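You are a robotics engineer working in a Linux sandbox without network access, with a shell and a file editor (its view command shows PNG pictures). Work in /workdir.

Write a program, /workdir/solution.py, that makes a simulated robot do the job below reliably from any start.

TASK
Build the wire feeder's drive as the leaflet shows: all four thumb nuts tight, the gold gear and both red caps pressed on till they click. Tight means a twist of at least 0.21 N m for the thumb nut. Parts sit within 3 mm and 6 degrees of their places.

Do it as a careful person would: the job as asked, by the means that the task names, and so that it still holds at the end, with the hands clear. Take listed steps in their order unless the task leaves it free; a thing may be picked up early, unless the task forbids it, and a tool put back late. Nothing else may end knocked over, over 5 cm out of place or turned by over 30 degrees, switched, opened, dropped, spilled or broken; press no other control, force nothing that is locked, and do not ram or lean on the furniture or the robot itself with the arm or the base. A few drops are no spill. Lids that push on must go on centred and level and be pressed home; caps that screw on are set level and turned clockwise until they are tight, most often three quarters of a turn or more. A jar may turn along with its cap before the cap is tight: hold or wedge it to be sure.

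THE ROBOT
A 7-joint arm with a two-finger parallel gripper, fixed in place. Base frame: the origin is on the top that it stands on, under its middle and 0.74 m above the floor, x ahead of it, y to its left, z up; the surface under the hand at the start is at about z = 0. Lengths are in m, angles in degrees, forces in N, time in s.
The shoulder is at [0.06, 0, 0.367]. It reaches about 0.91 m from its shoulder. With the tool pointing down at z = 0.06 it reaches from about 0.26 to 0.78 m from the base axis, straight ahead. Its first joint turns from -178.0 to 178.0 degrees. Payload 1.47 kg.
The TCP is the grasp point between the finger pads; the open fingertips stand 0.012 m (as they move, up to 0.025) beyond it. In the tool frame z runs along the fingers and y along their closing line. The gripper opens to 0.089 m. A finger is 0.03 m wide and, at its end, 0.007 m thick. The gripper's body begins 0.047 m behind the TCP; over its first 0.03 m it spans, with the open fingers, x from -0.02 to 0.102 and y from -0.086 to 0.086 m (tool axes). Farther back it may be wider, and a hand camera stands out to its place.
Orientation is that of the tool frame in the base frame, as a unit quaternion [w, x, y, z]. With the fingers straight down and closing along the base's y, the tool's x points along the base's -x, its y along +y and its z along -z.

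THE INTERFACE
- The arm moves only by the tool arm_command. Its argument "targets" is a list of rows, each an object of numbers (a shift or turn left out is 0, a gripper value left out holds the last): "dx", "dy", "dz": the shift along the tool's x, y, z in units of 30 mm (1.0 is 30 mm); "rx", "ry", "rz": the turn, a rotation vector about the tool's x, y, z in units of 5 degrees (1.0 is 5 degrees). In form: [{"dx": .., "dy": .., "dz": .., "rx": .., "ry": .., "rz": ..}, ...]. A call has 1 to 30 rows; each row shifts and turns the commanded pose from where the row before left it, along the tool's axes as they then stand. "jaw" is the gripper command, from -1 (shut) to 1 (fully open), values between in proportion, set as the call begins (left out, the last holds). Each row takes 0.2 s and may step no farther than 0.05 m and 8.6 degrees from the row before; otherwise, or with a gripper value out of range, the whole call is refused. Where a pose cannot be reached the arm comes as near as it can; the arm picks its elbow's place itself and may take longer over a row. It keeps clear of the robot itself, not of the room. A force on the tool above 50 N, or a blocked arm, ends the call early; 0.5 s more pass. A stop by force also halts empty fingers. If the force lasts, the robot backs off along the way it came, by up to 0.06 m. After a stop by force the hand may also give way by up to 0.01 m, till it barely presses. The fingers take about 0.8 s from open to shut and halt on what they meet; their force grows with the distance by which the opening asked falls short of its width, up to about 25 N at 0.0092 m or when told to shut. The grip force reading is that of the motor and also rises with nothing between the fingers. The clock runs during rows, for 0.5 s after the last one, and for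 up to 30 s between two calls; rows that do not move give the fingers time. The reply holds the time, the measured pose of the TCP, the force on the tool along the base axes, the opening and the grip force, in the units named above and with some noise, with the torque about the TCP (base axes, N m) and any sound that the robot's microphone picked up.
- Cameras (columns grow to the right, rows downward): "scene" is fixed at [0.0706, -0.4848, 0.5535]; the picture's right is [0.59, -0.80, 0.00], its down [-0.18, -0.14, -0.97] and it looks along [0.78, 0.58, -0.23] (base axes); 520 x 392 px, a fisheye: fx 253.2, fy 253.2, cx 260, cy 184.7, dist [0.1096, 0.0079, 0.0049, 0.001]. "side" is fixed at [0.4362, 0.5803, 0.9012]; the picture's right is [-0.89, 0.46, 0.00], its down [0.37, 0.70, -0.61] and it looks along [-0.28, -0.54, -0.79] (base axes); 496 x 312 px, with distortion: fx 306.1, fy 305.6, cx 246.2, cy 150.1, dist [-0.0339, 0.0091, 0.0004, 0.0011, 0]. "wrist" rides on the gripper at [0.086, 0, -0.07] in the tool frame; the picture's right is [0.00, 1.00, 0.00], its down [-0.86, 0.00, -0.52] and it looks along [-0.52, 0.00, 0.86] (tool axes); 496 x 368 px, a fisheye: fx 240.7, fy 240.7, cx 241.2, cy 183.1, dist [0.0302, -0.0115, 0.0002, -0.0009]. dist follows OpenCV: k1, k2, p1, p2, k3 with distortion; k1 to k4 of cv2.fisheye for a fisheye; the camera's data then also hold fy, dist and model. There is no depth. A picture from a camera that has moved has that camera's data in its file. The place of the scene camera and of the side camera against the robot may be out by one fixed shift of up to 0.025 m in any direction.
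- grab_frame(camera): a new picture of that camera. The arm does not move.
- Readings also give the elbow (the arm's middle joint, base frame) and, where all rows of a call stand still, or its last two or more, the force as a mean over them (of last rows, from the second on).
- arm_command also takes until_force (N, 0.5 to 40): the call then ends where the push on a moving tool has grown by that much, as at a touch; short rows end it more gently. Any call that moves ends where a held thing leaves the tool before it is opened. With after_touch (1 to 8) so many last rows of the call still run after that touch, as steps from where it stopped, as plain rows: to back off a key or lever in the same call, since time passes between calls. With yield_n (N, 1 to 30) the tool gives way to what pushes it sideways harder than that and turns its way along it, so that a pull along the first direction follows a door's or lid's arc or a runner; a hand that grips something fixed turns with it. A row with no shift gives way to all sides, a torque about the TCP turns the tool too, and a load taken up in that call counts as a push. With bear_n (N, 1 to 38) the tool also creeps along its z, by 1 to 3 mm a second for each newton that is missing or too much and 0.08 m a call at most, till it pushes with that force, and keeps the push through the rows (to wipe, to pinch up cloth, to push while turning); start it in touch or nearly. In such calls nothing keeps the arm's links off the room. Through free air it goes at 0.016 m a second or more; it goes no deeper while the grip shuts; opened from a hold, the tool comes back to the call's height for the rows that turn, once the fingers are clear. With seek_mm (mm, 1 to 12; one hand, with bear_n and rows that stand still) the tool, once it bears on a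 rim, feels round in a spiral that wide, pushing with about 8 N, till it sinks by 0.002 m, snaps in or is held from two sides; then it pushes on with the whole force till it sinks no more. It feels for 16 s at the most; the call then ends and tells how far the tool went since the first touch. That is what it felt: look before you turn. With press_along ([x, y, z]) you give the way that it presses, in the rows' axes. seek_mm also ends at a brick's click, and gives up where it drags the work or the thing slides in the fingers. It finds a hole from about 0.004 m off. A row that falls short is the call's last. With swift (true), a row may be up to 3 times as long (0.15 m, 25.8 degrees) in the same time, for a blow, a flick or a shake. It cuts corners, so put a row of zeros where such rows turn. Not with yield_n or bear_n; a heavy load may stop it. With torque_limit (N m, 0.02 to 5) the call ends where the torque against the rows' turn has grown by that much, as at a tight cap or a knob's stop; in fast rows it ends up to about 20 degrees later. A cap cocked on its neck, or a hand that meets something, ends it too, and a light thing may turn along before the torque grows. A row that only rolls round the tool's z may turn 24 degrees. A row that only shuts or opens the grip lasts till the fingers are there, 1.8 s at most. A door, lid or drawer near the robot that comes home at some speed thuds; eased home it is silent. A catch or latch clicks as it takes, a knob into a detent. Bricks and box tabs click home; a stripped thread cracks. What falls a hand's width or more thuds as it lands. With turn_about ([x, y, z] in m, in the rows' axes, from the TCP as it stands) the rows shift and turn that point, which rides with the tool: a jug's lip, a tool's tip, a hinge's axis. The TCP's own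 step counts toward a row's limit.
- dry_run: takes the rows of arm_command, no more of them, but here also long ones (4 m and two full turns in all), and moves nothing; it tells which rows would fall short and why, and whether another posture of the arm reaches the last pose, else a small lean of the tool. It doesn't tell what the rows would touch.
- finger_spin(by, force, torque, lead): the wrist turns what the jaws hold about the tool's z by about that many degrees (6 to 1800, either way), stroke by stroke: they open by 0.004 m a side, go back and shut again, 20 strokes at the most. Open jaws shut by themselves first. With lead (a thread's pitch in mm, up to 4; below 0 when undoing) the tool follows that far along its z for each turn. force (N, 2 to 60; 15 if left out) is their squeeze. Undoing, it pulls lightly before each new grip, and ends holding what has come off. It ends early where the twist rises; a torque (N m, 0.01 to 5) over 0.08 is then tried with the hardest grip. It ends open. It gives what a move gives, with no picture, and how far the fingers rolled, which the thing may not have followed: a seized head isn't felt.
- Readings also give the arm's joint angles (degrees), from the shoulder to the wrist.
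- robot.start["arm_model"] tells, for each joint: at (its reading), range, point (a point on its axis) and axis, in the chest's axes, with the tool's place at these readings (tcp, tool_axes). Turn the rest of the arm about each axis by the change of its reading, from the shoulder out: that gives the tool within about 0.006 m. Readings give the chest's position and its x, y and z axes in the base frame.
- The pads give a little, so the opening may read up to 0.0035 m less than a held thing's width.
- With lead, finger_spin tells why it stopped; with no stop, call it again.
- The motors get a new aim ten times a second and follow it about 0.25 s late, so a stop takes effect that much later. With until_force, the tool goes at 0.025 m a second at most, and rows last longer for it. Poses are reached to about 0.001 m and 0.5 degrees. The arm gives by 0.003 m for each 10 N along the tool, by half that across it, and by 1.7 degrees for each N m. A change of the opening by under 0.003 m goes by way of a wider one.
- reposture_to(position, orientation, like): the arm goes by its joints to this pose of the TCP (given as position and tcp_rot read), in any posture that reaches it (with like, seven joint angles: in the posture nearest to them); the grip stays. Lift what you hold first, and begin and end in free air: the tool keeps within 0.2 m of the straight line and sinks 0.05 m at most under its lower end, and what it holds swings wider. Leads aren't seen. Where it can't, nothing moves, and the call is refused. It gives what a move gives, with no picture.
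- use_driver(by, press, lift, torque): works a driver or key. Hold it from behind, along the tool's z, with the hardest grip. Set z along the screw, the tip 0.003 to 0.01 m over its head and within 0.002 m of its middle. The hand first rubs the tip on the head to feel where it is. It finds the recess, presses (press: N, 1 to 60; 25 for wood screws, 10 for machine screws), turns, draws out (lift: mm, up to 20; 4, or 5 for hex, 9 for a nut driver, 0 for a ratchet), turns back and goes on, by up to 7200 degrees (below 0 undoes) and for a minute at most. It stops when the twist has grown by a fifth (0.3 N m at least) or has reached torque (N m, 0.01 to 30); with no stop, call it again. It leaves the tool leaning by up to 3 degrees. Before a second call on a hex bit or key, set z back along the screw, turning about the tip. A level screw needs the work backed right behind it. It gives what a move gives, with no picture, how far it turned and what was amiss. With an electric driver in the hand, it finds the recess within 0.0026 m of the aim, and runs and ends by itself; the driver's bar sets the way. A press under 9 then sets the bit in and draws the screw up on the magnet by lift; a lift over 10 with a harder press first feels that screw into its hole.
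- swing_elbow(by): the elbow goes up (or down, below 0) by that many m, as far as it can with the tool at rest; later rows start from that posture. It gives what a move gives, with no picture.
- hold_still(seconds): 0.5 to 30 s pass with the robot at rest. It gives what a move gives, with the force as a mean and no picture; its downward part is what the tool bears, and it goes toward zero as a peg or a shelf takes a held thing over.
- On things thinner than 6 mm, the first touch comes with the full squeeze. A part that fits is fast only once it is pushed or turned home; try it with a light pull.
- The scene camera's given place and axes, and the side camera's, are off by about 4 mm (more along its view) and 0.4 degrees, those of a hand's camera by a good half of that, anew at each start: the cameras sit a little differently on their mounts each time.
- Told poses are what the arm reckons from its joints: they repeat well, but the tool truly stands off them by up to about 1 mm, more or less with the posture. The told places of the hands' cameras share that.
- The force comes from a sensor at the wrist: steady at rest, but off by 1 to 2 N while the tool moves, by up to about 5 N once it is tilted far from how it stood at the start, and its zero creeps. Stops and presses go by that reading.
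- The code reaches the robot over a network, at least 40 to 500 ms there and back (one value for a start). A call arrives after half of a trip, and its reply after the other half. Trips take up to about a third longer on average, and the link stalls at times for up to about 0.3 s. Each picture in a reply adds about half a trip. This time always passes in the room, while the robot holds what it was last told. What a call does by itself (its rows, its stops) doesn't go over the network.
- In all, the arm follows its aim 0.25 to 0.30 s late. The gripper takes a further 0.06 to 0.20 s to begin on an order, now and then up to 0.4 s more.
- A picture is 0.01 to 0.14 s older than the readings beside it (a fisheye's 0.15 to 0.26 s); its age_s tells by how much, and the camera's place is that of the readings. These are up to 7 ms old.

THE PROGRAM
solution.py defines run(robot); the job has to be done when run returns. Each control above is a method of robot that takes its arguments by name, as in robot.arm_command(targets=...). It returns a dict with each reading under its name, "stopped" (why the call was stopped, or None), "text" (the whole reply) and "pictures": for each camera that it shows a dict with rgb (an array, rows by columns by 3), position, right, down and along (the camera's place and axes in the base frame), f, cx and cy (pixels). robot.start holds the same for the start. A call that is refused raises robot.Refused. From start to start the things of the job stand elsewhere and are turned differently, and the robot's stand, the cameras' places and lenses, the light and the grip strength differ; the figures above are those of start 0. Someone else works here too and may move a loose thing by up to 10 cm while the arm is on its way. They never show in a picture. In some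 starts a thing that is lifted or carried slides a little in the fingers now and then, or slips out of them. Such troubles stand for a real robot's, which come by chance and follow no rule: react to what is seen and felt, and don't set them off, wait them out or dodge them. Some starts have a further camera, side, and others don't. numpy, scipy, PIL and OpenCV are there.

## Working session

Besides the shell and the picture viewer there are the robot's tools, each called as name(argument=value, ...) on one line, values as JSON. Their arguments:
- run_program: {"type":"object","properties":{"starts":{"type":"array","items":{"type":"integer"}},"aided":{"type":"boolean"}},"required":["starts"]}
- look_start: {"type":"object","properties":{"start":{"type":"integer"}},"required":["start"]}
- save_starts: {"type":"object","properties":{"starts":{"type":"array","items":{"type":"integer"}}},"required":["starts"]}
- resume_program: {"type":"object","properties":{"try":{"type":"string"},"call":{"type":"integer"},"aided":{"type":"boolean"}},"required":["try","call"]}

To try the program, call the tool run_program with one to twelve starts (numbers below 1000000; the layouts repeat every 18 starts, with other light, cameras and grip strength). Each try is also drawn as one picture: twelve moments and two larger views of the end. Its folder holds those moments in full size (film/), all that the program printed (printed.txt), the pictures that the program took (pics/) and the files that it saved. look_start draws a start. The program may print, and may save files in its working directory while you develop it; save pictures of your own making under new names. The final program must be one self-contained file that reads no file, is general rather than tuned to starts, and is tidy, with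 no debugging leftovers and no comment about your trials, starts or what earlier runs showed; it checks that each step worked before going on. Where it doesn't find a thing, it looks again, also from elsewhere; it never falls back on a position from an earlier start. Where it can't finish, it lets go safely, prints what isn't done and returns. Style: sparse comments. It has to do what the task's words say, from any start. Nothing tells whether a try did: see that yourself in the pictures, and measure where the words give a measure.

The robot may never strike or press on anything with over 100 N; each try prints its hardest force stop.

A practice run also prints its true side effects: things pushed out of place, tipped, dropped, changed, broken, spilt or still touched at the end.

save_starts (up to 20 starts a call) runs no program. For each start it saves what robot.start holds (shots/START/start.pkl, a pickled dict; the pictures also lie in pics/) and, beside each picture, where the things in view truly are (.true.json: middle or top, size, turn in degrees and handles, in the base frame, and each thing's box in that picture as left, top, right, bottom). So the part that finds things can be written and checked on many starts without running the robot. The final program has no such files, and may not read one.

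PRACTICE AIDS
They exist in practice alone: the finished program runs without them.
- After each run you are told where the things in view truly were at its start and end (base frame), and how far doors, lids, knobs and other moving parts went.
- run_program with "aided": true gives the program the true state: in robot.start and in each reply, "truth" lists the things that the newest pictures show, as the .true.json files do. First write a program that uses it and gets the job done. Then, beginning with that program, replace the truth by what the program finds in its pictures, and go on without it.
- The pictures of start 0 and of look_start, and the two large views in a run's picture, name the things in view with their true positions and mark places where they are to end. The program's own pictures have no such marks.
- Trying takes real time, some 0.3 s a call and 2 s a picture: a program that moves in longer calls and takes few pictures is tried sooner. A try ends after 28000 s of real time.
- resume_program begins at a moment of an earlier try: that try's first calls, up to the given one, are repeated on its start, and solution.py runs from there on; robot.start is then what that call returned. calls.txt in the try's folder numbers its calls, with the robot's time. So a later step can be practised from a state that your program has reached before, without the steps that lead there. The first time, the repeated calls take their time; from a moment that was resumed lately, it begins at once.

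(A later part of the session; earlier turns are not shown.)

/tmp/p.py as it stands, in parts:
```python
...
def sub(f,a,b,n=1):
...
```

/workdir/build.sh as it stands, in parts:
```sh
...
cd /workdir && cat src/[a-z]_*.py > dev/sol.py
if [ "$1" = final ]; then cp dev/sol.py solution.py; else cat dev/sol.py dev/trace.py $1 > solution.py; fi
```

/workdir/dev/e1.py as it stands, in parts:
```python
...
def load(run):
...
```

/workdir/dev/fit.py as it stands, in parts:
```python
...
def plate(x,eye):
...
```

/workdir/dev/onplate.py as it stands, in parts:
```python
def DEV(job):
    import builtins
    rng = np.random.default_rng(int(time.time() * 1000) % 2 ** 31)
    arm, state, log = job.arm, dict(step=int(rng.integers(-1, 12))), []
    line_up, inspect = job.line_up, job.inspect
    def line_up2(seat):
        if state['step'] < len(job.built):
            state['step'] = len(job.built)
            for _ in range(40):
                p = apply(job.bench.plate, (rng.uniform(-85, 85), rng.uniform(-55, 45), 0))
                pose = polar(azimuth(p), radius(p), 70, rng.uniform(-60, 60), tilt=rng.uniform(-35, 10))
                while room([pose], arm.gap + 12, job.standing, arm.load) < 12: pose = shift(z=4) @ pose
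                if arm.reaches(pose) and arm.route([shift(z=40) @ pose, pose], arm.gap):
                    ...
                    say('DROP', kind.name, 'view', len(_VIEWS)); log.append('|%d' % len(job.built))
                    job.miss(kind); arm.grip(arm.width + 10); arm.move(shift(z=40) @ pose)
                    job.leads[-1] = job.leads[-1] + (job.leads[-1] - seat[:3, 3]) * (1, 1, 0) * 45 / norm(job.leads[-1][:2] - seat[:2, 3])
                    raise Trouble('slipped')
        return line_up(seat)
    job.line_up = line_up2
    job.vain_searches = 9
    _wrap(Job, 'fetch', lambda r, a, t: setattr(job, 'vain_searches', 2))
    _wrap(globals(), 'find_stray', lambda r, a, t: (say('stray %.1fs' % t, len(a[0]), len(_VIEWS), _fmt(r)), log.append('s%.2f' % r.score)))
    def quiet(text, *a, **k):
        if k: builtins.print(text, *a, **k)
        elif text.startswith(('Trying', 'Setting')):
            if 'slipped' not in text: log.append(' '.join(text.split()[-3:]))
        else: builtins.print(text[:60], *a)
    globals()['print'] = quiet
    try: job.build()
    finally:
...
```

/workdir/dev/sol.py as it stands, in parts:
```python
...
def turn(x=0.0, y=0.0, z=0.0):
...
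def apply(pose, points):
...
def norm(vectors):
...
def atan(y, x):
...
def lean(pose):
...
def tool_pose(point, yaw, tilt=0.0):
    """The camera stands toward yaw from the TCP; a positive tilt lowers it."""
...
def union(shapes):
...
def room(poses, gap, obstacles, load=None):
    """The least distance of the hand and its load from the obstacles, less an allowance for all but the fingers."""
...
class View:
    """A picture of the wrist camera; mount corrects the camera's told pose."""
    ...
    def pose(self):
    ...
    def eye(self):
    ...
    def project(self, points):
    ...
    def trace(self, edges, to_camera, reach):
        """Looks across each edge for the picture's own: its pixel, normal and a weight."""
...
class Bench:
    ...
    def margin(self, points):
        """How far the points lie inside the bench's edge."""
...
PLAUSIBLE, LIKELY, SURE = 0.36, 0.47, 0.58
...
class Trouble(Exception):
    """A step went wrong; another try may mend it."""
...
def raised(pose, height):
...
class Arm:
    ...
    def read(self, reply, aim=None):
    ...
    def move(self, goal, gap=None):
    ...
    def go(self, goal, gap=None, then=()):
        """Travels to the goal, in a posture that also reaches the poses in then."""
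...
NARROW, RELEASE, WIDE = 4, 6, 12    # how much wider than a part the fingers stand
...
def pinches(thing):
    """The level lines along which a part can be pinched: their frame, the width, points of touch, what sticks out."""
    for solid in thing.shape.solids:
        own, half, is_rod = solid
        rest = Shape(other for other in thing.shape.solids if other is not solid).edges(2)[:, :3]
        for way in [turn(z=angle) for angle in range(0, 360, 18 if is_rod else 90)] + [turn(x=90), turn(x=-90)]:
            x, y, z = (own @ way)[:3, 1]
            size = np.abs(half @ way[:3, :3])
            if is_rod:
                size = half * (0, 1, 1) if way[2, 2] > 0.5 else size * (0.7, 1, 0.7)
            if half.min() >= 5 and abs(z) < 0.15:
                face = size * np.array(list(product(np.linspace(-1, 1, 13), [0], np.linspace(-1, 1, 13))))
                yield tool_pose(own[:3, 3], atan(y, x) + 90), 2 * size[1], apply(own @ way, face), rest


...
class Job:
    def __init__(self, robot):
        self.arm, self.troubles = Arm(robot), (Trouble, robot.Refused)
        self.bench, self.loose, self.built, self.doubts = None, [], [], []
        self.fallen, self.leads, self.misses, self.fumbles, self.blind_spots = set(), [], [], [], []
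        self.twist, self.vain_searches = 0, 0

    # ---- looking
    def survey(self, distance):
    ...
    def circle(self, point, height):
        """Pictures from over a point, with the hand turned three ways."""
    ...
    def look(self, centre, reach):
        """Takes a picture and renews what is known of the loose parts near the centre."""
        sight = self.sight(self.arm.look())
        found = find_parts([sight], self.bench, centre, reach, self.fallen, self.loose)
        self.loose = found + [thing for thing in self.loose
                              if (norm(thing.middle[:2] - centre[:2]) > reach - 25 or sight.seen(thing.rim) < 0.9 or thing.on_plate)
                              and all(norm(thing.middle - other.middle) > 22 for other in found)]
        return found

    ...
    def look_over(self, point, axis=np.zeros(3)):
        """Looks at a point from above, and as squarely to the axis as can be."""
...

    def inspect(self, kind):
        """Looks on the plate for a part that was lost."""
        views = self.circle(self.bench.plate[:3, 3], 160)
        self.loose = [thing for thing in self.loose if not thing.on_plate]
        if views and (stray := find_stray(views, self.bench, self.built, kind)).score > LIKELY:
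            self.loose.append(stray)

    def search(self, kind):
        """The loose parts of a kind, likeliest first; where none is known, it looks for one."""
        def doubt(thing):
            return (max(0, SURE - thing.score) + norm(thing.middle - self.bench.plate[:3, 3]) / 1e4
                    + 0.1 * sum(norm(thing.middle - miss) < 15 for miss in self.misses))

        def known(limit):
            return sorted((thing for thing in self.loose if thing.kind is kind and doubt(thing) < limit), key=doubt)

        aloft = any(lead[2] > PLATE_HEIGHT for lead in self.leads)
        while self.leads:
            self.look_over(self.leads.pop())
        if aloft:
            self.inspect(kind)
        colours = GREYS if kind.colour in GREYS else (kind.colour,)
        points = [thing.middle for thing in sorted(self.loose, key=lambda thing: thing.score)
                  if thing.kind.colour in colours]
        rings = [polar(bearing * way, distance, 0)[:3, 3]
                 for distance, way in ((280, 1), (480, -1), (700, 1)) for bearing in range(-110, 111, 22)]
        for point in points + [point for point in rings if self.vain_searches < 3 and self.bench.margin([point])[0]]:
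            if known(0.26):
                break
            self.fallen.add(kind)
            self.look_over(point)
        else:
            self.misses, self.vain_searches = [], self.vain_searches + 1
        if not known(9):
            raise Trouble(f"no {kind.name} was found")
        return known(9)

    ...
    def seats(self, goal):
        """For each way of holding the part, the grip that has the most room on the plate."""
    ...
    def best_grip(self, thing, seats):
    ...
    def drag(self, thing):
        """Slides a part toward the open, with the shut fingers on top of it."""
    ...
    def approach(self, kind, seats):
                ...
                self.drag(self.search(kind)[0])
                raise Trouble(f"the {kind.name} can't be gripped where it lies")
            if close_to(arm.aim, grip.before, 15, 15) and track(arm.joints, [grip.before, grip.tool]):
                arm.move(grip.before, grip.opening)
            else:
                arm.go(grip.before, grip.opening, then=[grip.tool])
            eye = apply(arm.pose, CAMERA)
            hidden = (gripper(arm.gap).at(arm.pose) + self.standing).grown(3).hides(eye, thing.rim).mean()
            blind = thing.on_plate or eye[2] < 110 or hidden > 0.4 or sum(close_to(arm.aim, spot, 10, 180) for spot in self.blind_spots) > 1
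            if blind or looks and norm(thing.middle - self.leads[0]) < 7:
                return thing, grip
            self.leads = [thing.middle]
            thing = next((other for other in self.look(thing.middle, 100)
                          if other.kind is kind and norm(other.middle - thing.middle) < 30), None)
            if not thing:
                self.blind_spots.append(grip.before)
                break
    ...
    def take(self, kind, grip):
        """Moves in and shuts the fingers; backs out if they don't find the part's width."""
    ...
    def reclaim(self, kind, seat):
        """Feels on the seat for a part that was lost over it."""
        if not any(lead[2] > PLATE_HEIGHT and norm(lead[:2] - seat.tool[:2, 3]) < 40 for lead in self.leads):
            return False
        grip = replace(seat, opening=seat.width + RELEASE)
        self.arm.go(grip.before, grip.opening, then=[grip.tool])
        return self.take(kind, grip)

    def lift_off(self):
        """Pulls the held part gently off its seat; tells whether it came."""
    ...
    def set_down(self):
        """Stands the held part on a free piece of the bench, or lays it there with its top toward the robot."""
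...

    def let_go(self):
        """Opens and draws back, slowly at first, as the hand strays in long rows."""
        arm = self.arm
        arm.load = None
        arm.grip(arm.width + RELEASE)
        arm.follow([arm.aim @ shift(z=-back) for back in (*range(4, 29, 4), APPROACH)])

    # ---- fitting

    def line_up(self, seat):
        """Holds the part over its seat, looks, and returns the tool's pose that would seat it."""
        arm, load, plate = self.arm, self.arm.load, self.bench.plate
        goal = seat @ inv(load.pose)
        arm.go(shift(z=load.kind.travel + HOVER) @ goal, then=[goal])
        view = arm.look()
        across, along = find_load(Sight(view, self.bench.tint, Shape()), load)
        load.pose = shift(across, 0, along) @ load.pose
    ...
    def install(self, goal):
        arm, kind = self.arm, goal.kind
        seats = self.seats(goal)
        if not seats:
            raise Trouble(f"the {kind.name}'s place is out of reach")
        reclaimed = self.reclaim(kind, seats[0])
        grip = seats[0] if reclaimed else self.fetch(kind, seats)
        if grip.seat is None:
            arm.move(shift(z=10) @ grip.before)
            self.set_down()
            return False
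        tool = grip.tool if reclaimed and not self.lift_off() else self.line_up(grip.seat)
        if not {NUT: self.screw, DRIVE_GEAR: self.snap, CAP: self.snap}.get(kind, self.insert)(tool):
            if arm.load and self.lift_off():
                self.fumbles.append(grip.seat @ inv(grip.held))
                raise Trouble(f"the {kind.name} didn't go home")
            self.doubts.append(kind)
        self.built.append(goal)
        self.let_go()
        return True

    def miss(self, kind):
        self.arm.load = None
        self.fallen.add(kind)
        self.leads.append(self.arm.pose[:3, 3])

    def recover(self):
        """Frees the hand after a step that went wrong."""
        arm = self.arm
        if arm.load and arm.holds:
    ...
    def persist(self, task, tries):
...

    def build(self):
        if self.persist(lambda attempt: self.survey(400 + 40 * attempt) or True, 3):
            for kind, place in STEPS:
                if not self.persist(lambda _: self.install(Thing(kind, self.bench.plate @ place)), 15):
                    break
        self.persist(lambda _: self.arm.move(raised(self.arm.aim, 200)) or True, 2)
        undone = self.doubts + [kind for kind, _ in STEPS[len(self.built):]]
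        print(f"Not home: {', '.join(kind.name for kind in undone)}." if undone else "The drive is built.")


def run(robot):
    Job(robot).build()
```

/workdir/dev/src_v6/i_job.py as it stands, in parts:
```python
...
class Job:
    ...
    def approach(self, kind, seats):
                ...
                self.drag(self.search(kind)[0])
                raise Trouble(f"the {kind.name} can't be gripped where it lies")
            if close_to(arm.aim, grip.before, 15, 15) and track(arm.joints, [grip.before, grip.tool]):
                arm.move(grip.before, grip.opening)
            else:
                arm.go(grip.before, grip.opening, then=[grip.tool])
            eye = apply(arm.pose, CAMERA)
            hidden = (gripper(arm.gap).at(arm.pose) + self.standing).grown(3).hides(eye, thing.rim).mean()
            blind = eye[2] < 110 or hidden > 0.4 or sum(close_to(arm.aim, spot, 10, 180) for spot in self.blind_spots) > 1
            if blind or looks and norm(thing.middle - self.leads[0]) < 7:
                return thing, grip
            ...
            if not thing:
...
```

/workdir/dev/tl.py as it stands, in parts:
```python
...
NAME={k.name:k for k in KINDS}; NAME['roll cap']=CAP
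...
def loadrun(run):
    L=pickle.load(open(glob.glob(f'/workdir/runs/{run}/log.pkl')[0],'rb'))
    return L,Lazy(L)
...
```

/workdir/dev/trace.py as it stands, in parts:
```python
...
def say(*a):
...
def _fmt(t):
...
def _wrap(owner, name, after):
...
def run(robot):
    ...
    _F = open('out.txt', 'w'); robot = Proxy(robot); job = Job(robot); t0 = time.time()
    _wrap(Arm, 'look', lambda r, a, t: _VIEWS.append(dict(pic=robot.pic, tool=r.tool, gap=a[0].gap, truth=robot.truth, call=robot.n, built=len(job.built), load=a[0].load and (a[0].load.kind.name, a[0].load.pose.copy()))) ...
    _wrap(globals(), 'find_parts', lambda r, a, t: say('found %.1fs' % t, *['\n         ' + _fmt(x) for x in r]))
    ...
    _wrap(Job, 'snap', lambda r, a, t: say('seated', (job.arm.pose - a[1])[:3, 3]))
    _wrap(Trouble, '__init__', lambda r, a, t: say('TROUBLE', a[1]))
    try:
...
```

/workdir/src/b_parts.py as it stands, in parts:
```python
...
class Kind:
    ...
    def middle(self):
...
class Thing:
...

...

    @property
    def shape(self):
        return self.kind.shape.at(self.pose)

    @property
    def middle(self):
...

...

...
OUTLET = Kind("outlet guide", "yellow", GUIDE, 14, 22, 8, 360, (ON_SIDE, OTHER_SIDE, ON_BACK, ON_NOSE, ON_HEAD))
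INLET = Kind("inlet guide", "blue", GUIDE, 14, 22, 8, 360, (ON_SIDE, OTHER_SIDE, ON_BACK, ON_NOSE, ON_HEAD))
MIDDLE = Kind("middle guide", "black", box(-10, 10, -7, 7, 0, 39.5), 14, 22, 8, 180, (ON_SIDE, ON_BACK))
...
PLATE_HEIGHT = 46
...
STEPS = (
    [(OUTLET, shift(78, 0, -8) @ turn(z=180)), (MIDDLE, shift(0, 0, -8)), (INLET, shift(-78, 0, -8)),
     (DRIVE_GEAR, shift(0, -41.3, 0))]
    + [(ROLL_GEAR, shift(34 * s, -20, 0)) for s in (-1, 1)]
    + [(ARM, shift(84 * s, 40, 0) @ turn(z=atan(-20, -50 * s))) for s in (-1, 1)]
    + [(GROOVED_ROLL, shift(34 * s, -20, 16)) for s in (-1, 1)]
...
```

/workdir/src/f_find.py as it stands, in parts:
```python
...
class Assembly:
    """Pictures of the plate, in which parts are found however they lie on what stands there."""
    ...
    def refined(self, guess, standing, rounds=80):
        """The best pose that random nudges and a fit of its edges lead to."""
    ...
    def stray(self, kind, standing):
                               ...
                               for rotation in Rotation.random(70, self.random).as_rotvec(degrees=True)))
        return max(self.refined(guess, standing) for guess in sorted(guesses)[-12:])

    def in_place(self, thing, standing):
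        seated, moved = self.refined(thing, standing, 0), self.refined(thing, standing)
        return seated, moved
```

```bash
cd /workdir && python3 - <<'E'
exec(open('/tmp/p.py').read())
sub('f_find.py','''    def in_place(self, thing, standing):
        seated, moved = self.refined(thing, standing, 0), self.refined(thing, standing)
        return seated, moved
''','''    def shows(self, thing, standing):
        seen = self.refined(thing, standing, 0)
        return seen.score > 0.35 and lean(seen.pose) < 6
''')
sub('f_find.py','''        return max(self.refined(guess, standing) for guess in sorted(guesses)[-12:])
''','''        seated = [Thing(kind, self.plate @ place) for other, place in STEPS if other is kind]
        return max(self.refined(guess, standing) for guess in sorted(guesses)[-12:] + seated)
''')
E
./build.sh; cat > dev/st2.py <<'E'
exec(open('/workdir/dev/tl.py').read())
from multiprocessing import Pool
def one(s):
    tag,B,m,ls,name,built,truth=s; k=NAME[name]; built=[Thing(NAME[a],b) for a,b in built]
    A=Assembly([View(l['pic'],l['tool'],l['gap'],m) for l in ls],B)
    msg=''; ok=[]
    for b in built:
        if b.kind in (INLET,OUTLET,MIDDLE):
            T=[t for l in ls for t in l['truth'] or [] if NAME[t['name']] is b.kind]
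            o=B.fixed+union(c.shape for c in built if c is not b); s=A.refined(b,o,0)
            bad=not T or T[0].get('tilt',0)>3 or norm(1000*np.array(T[0]['centre'])-b.middle)>3
            if bad or not (s.score>.35 and lean(s.pose)<6):
                F=A.stray(b.kind,o)
                msg+='\n%s %s %s| %s true tilt %s off %s; seat %.2f@%.0f; stray %.2f@%.0f err %s'%(tag,name,'stray' if truth else '',b.kind.name,T and T[0].get('tilt',0),T and round(norm(1000*np.array(T[0]['centre'])-b.middle)),s.score,lean(s.pose),F.score,lean(F.pose),T and round(norm(1000*np.array(T[0]['centre'])-F.middle)))
            else: ok.append((s.score,lean(s.pose)))
    return msg,ok
with Pool(2) as P: R=P.map(one,pickle.load(open('dev/stray.pkl','rb')),1)
print(''.join(r[0] for r in R)); ok=np.array(sum((r[1] for r in R),[])); print(len(ok),np.sort(ok[:,0])[:6].round(2).tolist(),np.sort(ok[:,1])[-6:])
E
time OPENBLAS_NUM_THREADS=1 python3 dev/st2.py
```

```text
042_2/44 pressure arm stray| inlet guide true tilt 8 off 2; seat 0.34@8; stray 0.35@7 err 3
042_2/51 pressure arm stray| inlet guide true tilt 8 off 2; seat 0.40@8; stray 0.46@155 err 11
042_4/32 roll gear stray| middle guide true tilt 8 off 2; seat 0.57@7; stray 0.59@174 err 2
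042_6/75 grooved roll stray| middle guide true tilt 9 off 3; seat 0.52@9; stray 0.55@10 err 1
042_7/88 pressure roll stray| inlet guide true tilt 16 off 6; seat 0.21@4; stray 0.51@13 err 2
042_7/93 pressure roll stray| inlet guide true tilt 19 off 7; seat 0.25@8; stray 0.62@161 err 12
49 [0.42, 0.46, 0.46, 0.47, 0.48, 0.48] [3.39 3.46 3.85 3.86 4.11 4.16]
real	0m37.486s
user	1m9.899s
sys	0m0.493s
```

```bash
cd /workdir && python3 - <<'E'
exec(open('/tmp/p.py').read())
J='i_job.py'
sub(J,' < 0.9 or thing.on_plate)',' < 0.9)')
sub(J,'blind = thing.on_plate or eye[2]','blind = eye[2]')
s=open('src/'+J).read()
a=s.index('    def inspect(self, kind):'); b=s.index('    def search(self, kind):')
open('src/'+J,'w').write(s[:a]+s[b:])
sub(J,'''        aloft = any(lead[2] > PLATE_HEIGHT for lead in self.leads)
        while self.leads:
            self.look_over(self.leads.pop())
        if aloft:
            self.inspect(kind)
''','''        self.follow_leads()
''')
sub(J,'''    def search(self, kind):''','''    def follow_leads(self):
        while self.leads:
            self.look_over(self.leads.pop())

    def search(self, kind):''')
sub(J,'''        for point in points + [point for point in rings if self.vain_searches < 3 and self.bench.margin([point])[0]]:
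''','''        if self.vain_searches < 3:
            points += [point for point in rings if self.bench.margin([point])[0] > 0]
        for point in points:
''')
sub(J,'''        self.twist, self.vain_searches = 0, 0
''','''        self.strays, self.knocked, self.twist, self.vain_searches = set(), [], 0, 0
''')
sub(J,'''        grip = replace(seat, opening=seat.width + RELEASE)
''','''        spare = np.clip(room([seat.tool], seat.width + RELEASE, self.standing) - 2, 0, 6)
        grip = replace(seat, opening=seat.width + RELEASE + 2 * spare)
''')
sub(J,'''    # ---- fitting
''','''    def clear_away(self, stray):
        """Takes a part off the plate, or pushes it where it can't be gripped."""
        if not (grip := self.best_grip(stray, [])):
            return self.drag(stray)
        self.arm.go(grip.before, grip.opening, then=[grip.tool])
        if self.take(stray.kind, grip):
            if not self.lift_off():
                self.fumbles.append(grip.tool)
                return self.let_go()
            self.set_down()

    def inspect(self):
        """Looks on the plate for what fell near it, and for guides that were knocked; tells whether all is well."""
        assembly = Assembly(self.circle(self.bench.plate[:3, 3], 160), self.bench)
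        for kind in self.strays:
            if stray := assembly.stray(kind, self.standing):
                self.clear_away(stray)
                return False
        knocked = [guide for guide in self.built if guide.kind in (OUTLET, MIDDLE, INLET) and not assembly.shows(
            guide, self.bench.fixed + union(thing.shape for thing in self.built if thing is not guide))]
        self.built = [thing for thing in self.built if thing not in knocked]
        self.strays = {guide.kind for guide in knocked}
        self.knocked += knocked
        return not knocked

    # ---- fitting
''')
sub(J,'''        reclaimed = self.reclaim(kind, seats[0])
''','''        if reclaimed := self.reclaim(kind, seats[0]):
            self.strays.discard(kind)
        if self.strays and not reclaimed:
            self.persist(lambda _: self.inspect(), 8)
            self.strays.clear()
''')
sub(J,'''        self.leads.append(self.arm.pose[:3, 3])

    def recover''','''        self.leads.append(self.arm.pose[:3, 3])
        if norm((self.arm.pose - self.bench.plate)[:2, 3]) < 230:
            self.strays.add(kind)

    def recover''')
s=open('src/'+J).read()
a=s.index('    def build(self):'); b=s.index('def run(robot)')
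open('src/'+J,'w').write(s[:a]+'''    def refit(self, guide):
        self.leads.append(guide.middle)
        self.fallen.add(guide.kind)
        if not self.persist(lambda _: self.install(guide), 8):
            self.built.append(guide)
            self.doubts.append(guide.kind)

    def build(self):
        if self.persist(lambda attempt: self.survey(400 + 40 * attempt) or True, 3):
            for kind, place in STEPS:
                done = self.persist(lambda _: self.install(Thing(kind, self.bench.plate @ place)), 15)
                while self.knocked:
                    self.refit(self.knocked.pop())
                if not done:
                    break
        self.persist(lambda _: self.arm.move(raised(self.arm.aim, 200)) or True, 2)
        undone = self.doubts + [kind for kind, _ in STEPS[len(self.built):]]
        print(f"Not home: {', '.join(kind.name for kind in undone)}." if undone else "The drive is built.")


'''+s[b:])
sub(J,'''    def follow_leads(self):
        while self.leads:
            self.look_over(self.leads.pop())

''','')
sub(J,'''        self.follow_leads()
''','''        while self.leads:
            self.look_over(self.leads.pop())
''')
sub('b_parts.py','''    @property
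    def on_plate(self):
        return self.middle[2] > PLATE_HEIGHT

''','')
sub('f_find.py','''        return max(self.refined(guess, standing) for guess in sorted(guesses)[-12:] + seated)
''','''        best = max(self.refined(guess, standing) for guess in sorted(guesses)[-12:] + seated)
        return best if best.score > 0.53 else None
''')
sub('h_grip.py','''            if half.min() >= 5 and abs(z) < 0.15:
                face = size * np.array(list(product(np.linspace(-1, 1, 13), [0], np.linspace(-1, 1, 13))))
                yield tool_pose(own[:3, 3], atan(y, x) + 90), 2 * size[1], apply(own @ way, face), rest
''','''            if half.min() >= 5 and abs(z) < (0.6 if thing.middle[2] > PLATE_HEIGHT else 0.15):
                face = size * np.array(list(product(np.linspace(-1, 1, 13), [0], np.linspace(-1, 1, 13))))
                frame = tool_pose(own[:3, 3], atan(y, x) + 90) @ turn(x=SGN * atan(z, np.hypot(x, y)))
                yield frame, 2 * size[1], apply(own @ way, face), rest
''')
E
grep -n "^DOWN" src/*.py; ./build.sh; python3 - <<'E'
exec(open('/workdir/dev/sol.py').read())
v=np.array([.6,.64,.48]);x,y,z=v
for s in (1,-1): print(s,(tool_pose((0,0,0),atan(y,x)+90)@turn(x=s*atan(z,np.hypot(x,y))))[:3,1])
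E
```

```text
src/a_geometry.py:60:DOWN = turn(x=180)
1 [ 0.6   0.64 -0.48]
-1 [0.6  0.64 0.48]
```

```bash
cd /workdir && python3 - <<'E'
exec(open('/tmp/p.py').read())
J='i_job.py'
sub('h_grip.py','SGN * atan','-atan')
s=open('src/'+J).read()
a=s.index('    def clear_away(self, stray):'); b=s.index('    # ---- fitting')
open('src/'+J,'w').write(s[:a]+'''    # ---- clearing up after a fall

    def clear_away(self, stray):
        """Takes a part off the plate, or pushes it where it can't be gripped."""
        grip = self.best_grip(stray, [])
        if not grip:
            self.drag(stray)
            return
        self.arm.go(grip.before, grip.opening, then=[grip.tool])
        if not self.take(stray.kind, grip):
            return
        if self.lift_off():
            self.set_down()
        else:
            self.fumbles.append(grip.tool)
            self.let_go()

    def missing(self, kind):
        found = sum(thing.kind is kind and thing.score > SURE for thing in self.loose + self.built)
        return found < sum(other is kind for other, _ in STEPS)

    def inspect(self):
        """Looks on the plate for what fell near it and for guides that were knocked; tells whether all is well."""
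        self.follow_leads()
        views = self.circle(self.bench.plate[:3, 3], 160)
        if not views:
            raise Trouble("the plate can't be seen")
        assembly = Assembly(views, self.bench)
        for kind in filter(self.missing, self.strays):
            if stray := assembly.stray(kind, self.standing):
                self.clear_away(stray)
                return False
        self.strays.clear()
        for guide in [thing for thing in self.built if thing.kind in (OUTLET, MIDDLE, INLET)]:
            self.built.remove(guide)
            if assembly.shows(guide, self.standing):
                self.built.append(guide)
            else:
                self.knocked.append(guide)
                self.strays.add(guide.kind)
        return not self.strays

    def refit(self, guide):
        self.leads.append(guide.middle)
        self.fallen.add(guide.kind)
        if not self.persist(lambda _: self.install(guide), 8):
            self.built.append(guide)
            self.doubts.append(guide.kind)

'''+s[b:])
s=open('src/'+J).read()
a=s.rindex('    def refit(self, guide):'); b=s.index('    def build(self):')
open('src/'+J,'w').write(s[:a]+s[b:])
sub(J,'''        while self.leads:
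            self.look_over(self.leads.pop())
''','''        self.follow_leads()
''')
sub(J,'''    def search(self, kind):''','''    def follow_leads(self):
        while self.leads:
            self.look_over(self.leads.pop())

    def search(self, kind):''')
sub(J,'''        if self.strays and not reclaimed:
''','''        elif self.strays:
''')
s=open('dev/onplate.py').read()
s=s.replace("line_up, inspect = job.line_up, job.inspect","line_up = job.line_up")
a=s.index("    _wrap(globals(), 'find_stray'"); b=s.index("    def quiet")
s=s[:a]+'''    _wrap(Assembly, 'stray', lambda r, a, t: log.append('s%.2f' % r.score if r else 's-'))
    _wrap(Assembly, 'shows', lambda r, a, t: r or log.append('KNOCKED ' + a[1].kind.name[:3]))
    _wrap(Job, 'drag', lambda r, a, t: log.append('drag'))
'''+s[b:]
open('dev/onplate.py','w').write(s)
s=open('dev/trace.py').read()
s=s.replace("    _wrap(Trouble,","""    _wrap(Assembly, 'stray', lambda r, a, t: say('stray %.1fs' % t, len(a[0].views), len(_VIEWS), _fmt(r) if r else a[1].kind.name + ' [none]'))
    _wrap(Assembly, 'shows', lambda r, a, t: r or say('KNOCKED', a[1].kind.name))
    _wrap(Trouble,""")
s=s.replace("built=len(job.built), load","built=len(job.built), things=[(b.kind.name, b.pose) for b in job.built], load")
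open('dev/trace.py','w').write(s)
E
grep -n "NAME" dev/tl.py | head -3; ./build.sh dev/onplate.py; python3 -m pyflakes dev/sol.py 2>/dev/null | head
```

```text
19:NAME={k.name:k for k in KINDS}; NAME['roll cap']=CAP
21:    k=NAME[t['name']]; R=turn(z=t['yaw']+(180 if k is OUTLET else 0))
```

run_program(starts=[1,2,10], aided=true)

```text
start 1: the program ran to its end; ended at 1016 s after 495 calls; force stops 0; side effects: none; picture: runs/043_start1/film.png
truly, at the start (base frame, m): inlet guide middle [0.675, 0.201, 0.02], turned 166.0 degrees; middle guide middle [0.315, 0.106, 0.02], turned -71.0 degrees; outlet guide middle [0.259, -0.256, 0.02], turned -153.0 degrees; roll gear middle [0.451, -0.009, 0.014], turned -15.0 degrees; grooved roll middle [0.53, 0.055, 0.006], turned 174.0 degrees; pressure arm middle [0.419, 0.322, 0.019], turned 172.0 degrees; pressure roll middle [0.489, 0.186, 0.006], turned 121.0 degrees; roll gear middle [0.248, -0.418, 0.014], turned 46.0 degrees; grooved roll middle [0.07, -0.323, 0.006], turned 143.0 degrees; pressure arm middle [0.245, 0.112, 0.019], turned 22.0 degrees; pressure roll middle [0.146, -0.279, 0.006], turned -11.0 degrees; drive gear middle [0.416, 0.061, 0.012], turned 121.0 degrees; roll cap middle [0.24, 0.212, 0.008], turned 47.0 degrees; thumb nut middle [0.591, 0.002, 0.009], turned -166.0 degrees; thumb nut middle [0.6, 0.163, 0.009], turned 17.0 degrees; roll cap middle [0.265, -0.317, 0.008], turned 47.0 degrees
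truly, at the end (base frame, m): inlet guide middle [0.35, -0.015, 0.058], turned -135.0 degrees; middle guide middle [0.3, -0.066, 0.058], turned -135.0 degrees; outlet guide middle [0.245, -0.121, 0.063], turned -135.0 degrees; roll gear middle [0.309, -0.027, 0.06], turned -20.0 degrees; grooved roll middle [0.481, 0.041, 0.02], turned 97.0 degrees; pressure arm middle [0.279, -0.13, 0.065], turned 66.0 degrees; pressure roll middle [0.489, 0.186, 0.006], turned 121.0 degrees; roll gear middle [0.261, -0.075, 0.06], turned 90.0 degrees; grooved roll middle [0.07, -0.323, 0.006], turned 143.0 degrees; pressure arm middle [0.363, -0.045, 0.065], turned -156.0 degrees; pressure roll middle [0.146, -0.279, 0.006], turned -11.0 degrees; drive gear middle [0.27, -0.037, 0.058], turned 107.0 degrees; roll cap middle [0.24, 0.212, 0.008], turned 47.0 degrees; thumb nut middle [0.591, 0.002, 0.009], turned -166.0 degrees; thumb nut middle [0.6, 0.163, 0.009], turned 17.0 degrees; roll cap middle [0.265, -0.317, 0.008], turned 47.0 degrees
|6 |8 s0.74 drag s0.70 drag s0.68 drag s0.71 drag s0.66 drag s0.69
       ~^^^^^^^^^
  File "solution.py", line 1841, in g
    t = time.process_time(); r = f(*a, **k); after(r, a, time.process_time() - t); return r
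                                             ~~~~~^^^^^^^^^^^^^^^^^^^^^^^^^^^^^^^
  File "solution.py", line 1857, in <lambda>
    _wrap(Assembly, 'stray', lambda r, a, t: say('stray %.1fs' % t, len(a[0].views), len(_VIEWS), _fmt(r) if r else a[1].kind.name + ' [none]'))
                                                                                                                    ^^^^^^^^^
AttributeError: 'Kind' object has no attribute 'kind'

sim 1016 s, real 775 s, 495 calls

start 2: the program ran to its end; ended at 1297 s after 572 calls; force stops 0; side effects: none; picture: runs/043_start2/film.png
truly, at the start (base frame, m): inlet guide middle [0.622, 0.155, 0.02], turned -63.0 degrees; middle guide middle [0.515, 0.135, 0.02], turned -131.0 degrees; outlet guide middle [0.313, -0.311, 0.02], turned 11.0 degrees; roll gear middle [0.531, 0.217, 0.014], turned 86.0 degrees; grooved roll middle [0.67, 0.354, 0.006], turned -25.0 degrees; pressure arm middle [0.356, -0.142, 0.019], turned 70.0 degrees; pressure roll middle [0.278, 0.163, 0.006], turned -50.0 degrees; roll gear middle [0.291, -0.39, 0.014], turned 14.0 degrees; grooved roll middle [0.425, -0.163, 0.006], turned -130.0 degrees; pressure arm middle [0.218, -0.122, 0.019], turned -161.0 degrees; pressure roll middle [-0.044, -0.22, 0.006], turned 86.0 degrees; drive gear middle [0.642, 0.254, 0.012], turned -77.0 degrees; roll cap middle [0.555, 0.07, 0.008], turned 163.0 degrees; thumb nut middle [0.515, 0.041, 0.009], turned -24.0 degrees; thumb nut middle [0.327, 0.222, 0.009], turned 62.0 degrees; roll cap middle [0.083, -0.226, 0.008], turned 36.0 degrees
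truly, at the end (base frame, m): inlet guide middle [0.42, 0.056, 0.058], turned -135.0 degrees; middle guide middle [0.369, 0.005, 0.058], turned -135.0 degrees; outlet guide middle [0.319, -0.046, 0.058], turned -135.0 degrees; roll gear middle [0.38, 0.043, 0.06], turned -151.0 degrees; grooved roll middle [0.67, 0.354, 0.006], turned -25.0 degrees; pressure arm middle [0.215, -0.196, 0.01], turned 5.0 degrees; pressure roll middle [0.278, 0.163, 0.006], turned -50.0 degrees; roll gear middle [0.332, -0.005, 0.06], turned 109.0 degrees; grooved roll middle [0.425, -0.163, 0.006], turned -130.0 degrees; pressure arm middle [0.217, -0.12, 0.019], turned -159.0 degrees; pressure roll middle [-0.044, -0.22, 0.006], turned 86.0 degrees; drive gear middle [0.341, 0.034, 0.058], turned -14.0 degrees; roll cap middle [0.555, 0.07, 0.008], turned 163.0 degrees; thumb nut middle [0.515, 0.041, 0.009], turned -24.0 degrees; thumb nut middle [0.327, 0.222, 0.009], turned 62.0 degrees; roll cap middle [0.083, -0.226, 0.008], turned 36.0 degrees
|1 s0.57 drag s0.81 |2 s0.68 |3 s0.74 drag s0.74 drag s0.75 drag s0.72 |4 |5 s0.67 |6
       ~^^^^^^^^^
  File "solution.py", line 1841, in g
    t = time.process_time(); r = f(*a, **k); after(r, a, time.process_time() - t); return r
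                                             ~~~~~^^^^^^^^^^^^^^^^^^^^^^^^^^^^^^^
  File "solution.py", line 1857, in <lambda>
    _wrap(Assembly, 'stray', lambda r, a, t: say('stray %.1fs' % t, len(a[0].views), len(_VIEWS), _fmt(r) if r else a[1].kind.name + ' [none]'))
                                                                                                                    ^^^^^^^^^
AttributeError: 'Kind' object has no attribute 'kind'

sim 1297 s, real 920 s, 572 calls

start 10: the program ran to its end; ended at 2100 s after 917 calls; force stops 0; side effects: none; picture: runs/043_start10/film.png
truly, at the start (base frame, m): inlet guide middle [0.588, 0.108, 0.02], turned -12.0 degrees; middle guide middle [0.525, 0.112, 0.02], turned 103.0 degrees; outlet guide middle [0.014, -0.208, 0.02], turned 38.0 degrees; roll gear middle [0.504, 0.049, 0.014], turned -3.0 degrees; grooved roll middle [0.602, 0.196, 0.006], turned 66.0 degrees; pressure arm middle [0.473, -0.066, 0.019], turned 154.0 degrees; pressure roll middle [0.173, 0.093, 0.006], turned 125.0 degrees; roll gear middle [0.29, -0.292, 0.014], turned -87.0 degrees; grooved roll middle [0.063, -0.448, 0.006], turned 107.0 degrees; pressure arm middle [0.128, -0.152, 0.019], turned -135.0 degrees; pressure roll middle [0.355, -0.193, 0.006], turned 166.0 degrees; drive gear middle [0.508, 0.244, 0.012], turned 44.0 degrees; roll cap middle [0.453, 0.3, 0.008], turned 24.0 degrees; thumb nut middle [0.414, 0.093, 0.009], turned 145.0 degrees; thumb nut middle [0.393, 0.141, 0.009], turned -59.0 degrees; roll cap middle [0.188, -0.386, 0.008], turned 167.0 degrees
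truly, at the end (base frame, m): inlet guide middle [0.35, -0.015, 0.058], turned -134.0 degrees; middle guide middle [0.299, -0.066, 0.058], turned 45.0 degrees; outlet guide middle [0.248, -0.117, 0.058], turned -136.0 degrees; roll gear middle [0.261, -0.076, 0.06], turned -38.0 degrees; grooved roll middle [0.308, -0.027, 0.068], turned -30.0 degrees; pressure arm middle [0.363, -0.045, 0.065], turned -157.0 degrees; pressure roll middle [0.289, -0.105, 0.068], turned -120.0 degrees; roll gear middle [0.309, -0.027, 0.06], turned -43.0 degrees; grooved roll middle [0.262, -0.076, 0.068], turned -138.0 degrees; pressure arm middle [0.278, -0.13, 0.065], turned 67.0 degrees; pressure roll middle [0.338, -0.056, 0.068], turned 51.0 degrees; drive gear middle [0.27, -0.037, 0.058], turned 50.0 degrees; roll cap middle [0.289, -0.104, 0.082], turned -67.0 degrees; thumb nut middle [0.309, -0.028, 0.083], turned -146.0 degrees; thumb nut middle [0.387, -0.035, 0.07], turned 175.0 degrees; roll cap middle [0.338, -0.055, 0.082], turned -28.0 degrees
The drive is built.
|12 |13 s0.89 |14 s0.77 |15 s0.85 |16 s0.61 |17 s0.68 drag s0.68 drag s0.70 drag s0.77
OFF grooved roll [ 2.7 -0.2  0. ] 0 0
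OFF red cap [2.3 1.1 0.3] 0 0
max err 2.7
sim 2100 s, real 1538 s, 917 calls
```

```bash
cd /workdir && sed -i "s/a\[1\].kind.name + ' \[none\]'/a[1].name + ' [none]'/" dev/trace.py && grep -E "stray|grip |TROUBLE|DROP|KNOCK|=====" runs/043_start1/out.txt | cut -c1-170 | sed -n '14,60p'
```

```text
 223.8 grip 0.0s roll gear [450.8  -8.4  14. ] yaw 0 lean 0 sc 0.68+0.10 ([-1.0, 391.0, 43.0, 41.0, -0.0, -0.0], -10.0, '')
 228.4 grip 0.0s roll gear [451.5  -8.4  14. ] yaw -0 lean 0 sc 0.68+0.10 ([-1.0, 392.0, 43.0, 41.0, -0.0, -0.0], -10.0, '')
 245.5 ===== step 5 roll gear 0.1s [([-20.0, 215.0, 89.0, 35.0], -10.0)]
 245.5 grip 0.0s roll gear [ 248.9 -416.3   14. ] yaw -0 lean 0 sc 0.70+0.08 ([-66.0, 457.0, 43.0, 36.0, -0.0, -0.0], -9.9, '')
 250.3 grip 0.0s roll gear [ 249.  -417.3   14. ] yaw -0 lean 0 sc 0.66+0.10 ([-66.0, 458.0, 43.0, 36.0, -0.0, -0.0], -9.9, '')
 268.7 ===== step 6 pressure arm 0.3s [([-6.0, 326.0, 75.0, -150.0], -8.3), ([-6.0, 326.0, 75.0, 30.0], -9.9)]
 268.7 grip 0.0s pressure arm [246.3 112.4  19. ] yaw 22 lean 0 sc 0.78+0.10 ([32.0, 196.0, 29.0, -10.0, -0.0, 0.0], -7.8, '')
 272.3 grip 0.0s pressure arm [246.2 112.4  19. ] yaw 22 lean 0 sc 0.76+0.10 ([32.0, 196.0, 29.0, -10.0, -0.0, 0.0], -7.8, '')
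 282.6 DROP pressure arm view 27
 284.6 TROUBLE slipped
 284.6 ===== step 6 pressure arm 0.3s [([-6.0, 326.0, 75.0, -150.0], -8.8), ([-6.0, 326.0, 75.0, 30.0], -9.4)]
 309.7 grip 0.2s pressure arm [ 404.5 -225.4   10. ] yaw 79 lean 90 sc 0.80+0.03 ([-34.0, 402.0, 26.0, 112.0, 0.0, -0.0], 26.8, 'slanted')
 317.9 grip 0.1s pressure arm [ 404.7 -225.7   10. ] yaw 78 lean 90 sc 0.78+0.08 ([-34.0, 402.0, 26.0, 112.0, 0.0, -0.0], 26.8, 'slanted')
 337.9 ===== step 6 pressure arm 0.5s [([-6.0, 326.0, 75.0, -150.0], -9.0), ([-6.0, 326.0, 75.0, 30.0], -9.2)]
 341.7 grip 0.1s pressure arm [501.3 -39.3  10. ] yaw -95 lean 90 sc 0.80+0.02 ([-5.0, 454.0, 26.0, -90.0, -0.0, 0.0], 26.1, 'slanted')
 346.5 grip 0.1s pressure arm [501.4 -38.7  10. ] yaw -95 lean 90 sc 0.77+0.06 ([-5.0, 454.0, 26.0, -90.0, 0.0, 0.0], 26.1, 'slanted')
 362.4 ===== step 6 pressure arm 0.5s [([-6.0, 326.0, 75.0, -150.0], -8.5), ([-6.0, 326.0, 75.0, 30.0], -9.7)]
 367.4 grip 0.1s pressure arm [500.6 -38.9  10. ] yaw -95 lean 90 sc 0.79+0.03 ([-5.0, 445.0, 24.0, -0.0, -0.0, -30.0], 26.4, 'slanted')
 371.9 grip 0.1s pressure arm [500.7 -39.4  10. ] yaw -95 lean 90 sc 0.77+0.04 ([-5.0, 445.0, 24.0, 0.0, 0.0, -30.0], 26.4, 'slanted')
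 390.8 ===== step 6 pressure arm 0.3s [([-6.0, 326.0, 75.0, -150.0], -8.4), ([-6.0, 326.0, 75.0, 30.0], -9.8)]
 394.4 grip 0.0s pressure arm [524.6 -35.8  19. ] yaw -37 lean 0 sc 0.78+0.08 ([-3.0, 448.0, 29.0, 146.0, 0.0, -0.0], -8.8, '')
 400.6 grip 0.0s pressure arm [524.5 -36.   19. ] yaw -36 lean 0 sc 0.75+0.10 ([-3.0, 447.0, 29.0, 147.0, 0.0, -0.0], -8.8, '')
 448.0 ===== step 7 pressure arm 0.2s [([-35.0, 258.0, 75.0, 102.0], -8.6), ([-35.0, 258.0, 75.0, -78.0], -9.6)]
 448.0 grip 0.1s pressure arm [420.2 322.4  19. ] yaw 171 lean 0 sc 0.73+0.02 ([40.0, 498.0, 29.0, -48.0, -0.0, 0.0], -9.5, '')
 460.6 grip 0.0s pressure arm [419.4 322.5  19. ] yaw 172 lean 0 sc 0.74+0.05 ([40.0, 497.0, 29.0, -48.0, -0.0, 0.0], -9.1, '')
 470.7 TROUBLE the pressure arm slipped out of the fingers
 470.7 ===== step 7 pressure arm 0.1s [([-35.0, 258.0, 75.0, 102.0], -9.5), ([-35.0, 258.0, 75.0, -78.0], -8.7)]
 490.6 grip 0.1s pressure arm [390.8  57.6  10. ] yaw -179 lean 90 sc 0.77+0.03 ([11.0, 353.0, 26.0, -10.0, -0.0, 0.0], 26.1, 'slanted')
 496.6 grip 0.1s pressure arm [391.6  57.6  10. ] yaw -178 lean 90 sc 0.70+0.04 ([11.0, 354.0, 26.0, -10.0, -0.0, 0.0], 26.1, 'slanted')
 512.6 ===== step 7 pressure arm 0.2s [([-35.0, 258.0, 75.0, 102.0], -8.5), ([-35.0, 258.0, 75.0, -78.0], -9.7)]
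 515.4 grip 0.1s pressure arm [400.1 160.7  10. ] yaw 146 lean 90 sc 0.76+0.02 ([27.0, 344.0, 29.0, -152.0, 7.0, -13.0], 17.1, 'slanted')
 522.3 grip 0.1s pressure arm [399.9 161.   10. ] yaw 146 lean 90 sc 0.70+0.10 ([28.0, 344.0, 29.0, -151.0, 7.0, -13.0], 17.1, 'slanted')
 545.3 ===== step 7 pressure arm 0.2s [([-35.0, 258.0, 75.0, 102.0], -9.0), ([-35.0, 258.0, 75.0, -78.0], -9.2)]
 550.8 grip 0.0s pressure arm [381.4 198.8  19. ] yaw 36 lean 0 sc 0.75+0.08 ([31.0, 356.0, 29.0, 4.0, -0.0, -0.0], -8.9, '')
 554.6 grip 0.0s pressure arm [381.5 198.7  19. ] yaw 36 lean 0 sc 0.77+0.10 ([31.0, 356.0, 29.0, 4.0, -0.0, -0.0], -8.9, '')
 589.4 ===== step 8 grooved roll 0.1s [([-6.0, 251.0, 88.0, 111.0], -1.3)]
 589.4 grip 0.0s grooved roll [530.8  55.9   6. ] yaw 0 lean 0 sc 0.74+0.06 ([7.0, 474.0, 26.0, 43.0, -0.0, -0.0], -1.3, '')
 594.0 grip 0.0s grooved roll [530.8  55.7   6. ] yaw 0 lean 0 sc 0.80+0.10 ([7.0, 474.0, 26.0, 43.0, -0.0, -0.0], -1.3, '')
 604.6 DROP grooved roll view 51
 606.6 TROUBLE slipped
 606.6 ===== step 8 grooved roll 0.1s [([-6.0, 251.0, 88.0, 111.0], -1.8)]
 632.4 stray 12.6s 3 55 grooved roll [ 255.1 -105.    64.8] yaw 140 lean 89 sc 0.74+0.00
 632.4 grip 0.5s grooved roll [ 255.1 -105.    64.8] yaw 140 lean 89 sc 0.74+0.00 None
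 692.1 stray 13.9s 3 59 grooved roll [ 253.9 -102.1   64.8] yaw -35 lean 88 sc 0.70+0.00
 692.1 grip 0.6s grooved roll [ 253.9 -102.1   64.8] yaw -35 lean 88 sc 0.70+0.00 None
 757.3 stray 13.3s 3 63 grooved roll [ 254.1 -102.8   65.4] yaw -36 lean 91 sc 0.68+0.00
 757.3 grip 0.5s grooved roll [ 254.1 -102.8   65.4] yaw -36 lean 91 sc 0.68+0.00 None
```

```bash
cd /workdir && cat > dev/mont.py <<'E'
exec(open('/workdir/dev/tl.py').read())
run=sys.argv[1]; L=pickle.load(open(f'runs/{run}/log.pkl','rb')); ims=[]
for i in map(int,sys.argv[2:]):
    l=L['views'][i]; v=View(l['pic'],l['tool'],l['gap'],L['mount']); c=v.project(L['plate'][:3,3][None])[0]
    im=cv2.getRectSubPix(np.ascontiguousarray(l['pic']['rgb']),(240,200),(float(c[0]),float(c[1])))
    im=cv2.resize(im,None,fx=1.7,fy=1.7,interpolation=cv2.INTER_CUBIC); cv2.putText(im,str(i),(4,16),0,.6,(255,0,255),2); ims.append(im)
while len(ims)%3: ims.append(0*ims[0])
cv2.imwrite('/tmp/m.png',np.vstack([np.hstack(ims[i:i+3]) for i in range(0,len(ims),3)])[...,::-1])
E
python3 dev/mont.py 043_start1 $(grep -E " stray " runs/043_start1/out.txt | awk '{print $5-3}')
```

```text
Traceback (most recent call last):
  File "/workdir/dev/mont.py", line 1, in <module>
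    exec(open('/workdir/dev/tl.py').read())
    ~~~~^^^^^^^^^^^^^^^^^^^^^^^^^^^^^^^^^^^
  File "<string>", line 4, in <module>
  File "/workdir/dev/mont.py", line 1, in <module>
    exec(open('/workdir/dev/tl.py').read())
    ~~~~^^^^^^^^^^^^^^^^^^^^^^^^^^^^^^^^^^^
  File "<string>", line 4, in <module>
ImportError: cannot import name 'mont' from 'mont' (consider renaming '/workdir/dev/mont.py' if it has the same name as a library you intended to import)
```

View /tmp/m.png

```text
The path /tmp/m.png does not exist. Please provide a valid path.
```

```bash
cd /workdir && mv dev/mont.py dev/pm.py && rm -rf dev/__pycache__; python3 dev/pm.py 043_start1 $(grep -E " stray " runs/043_start1/out.txt | awk '{print $5-3}') 76 77 78
```

```text
(no output)
```

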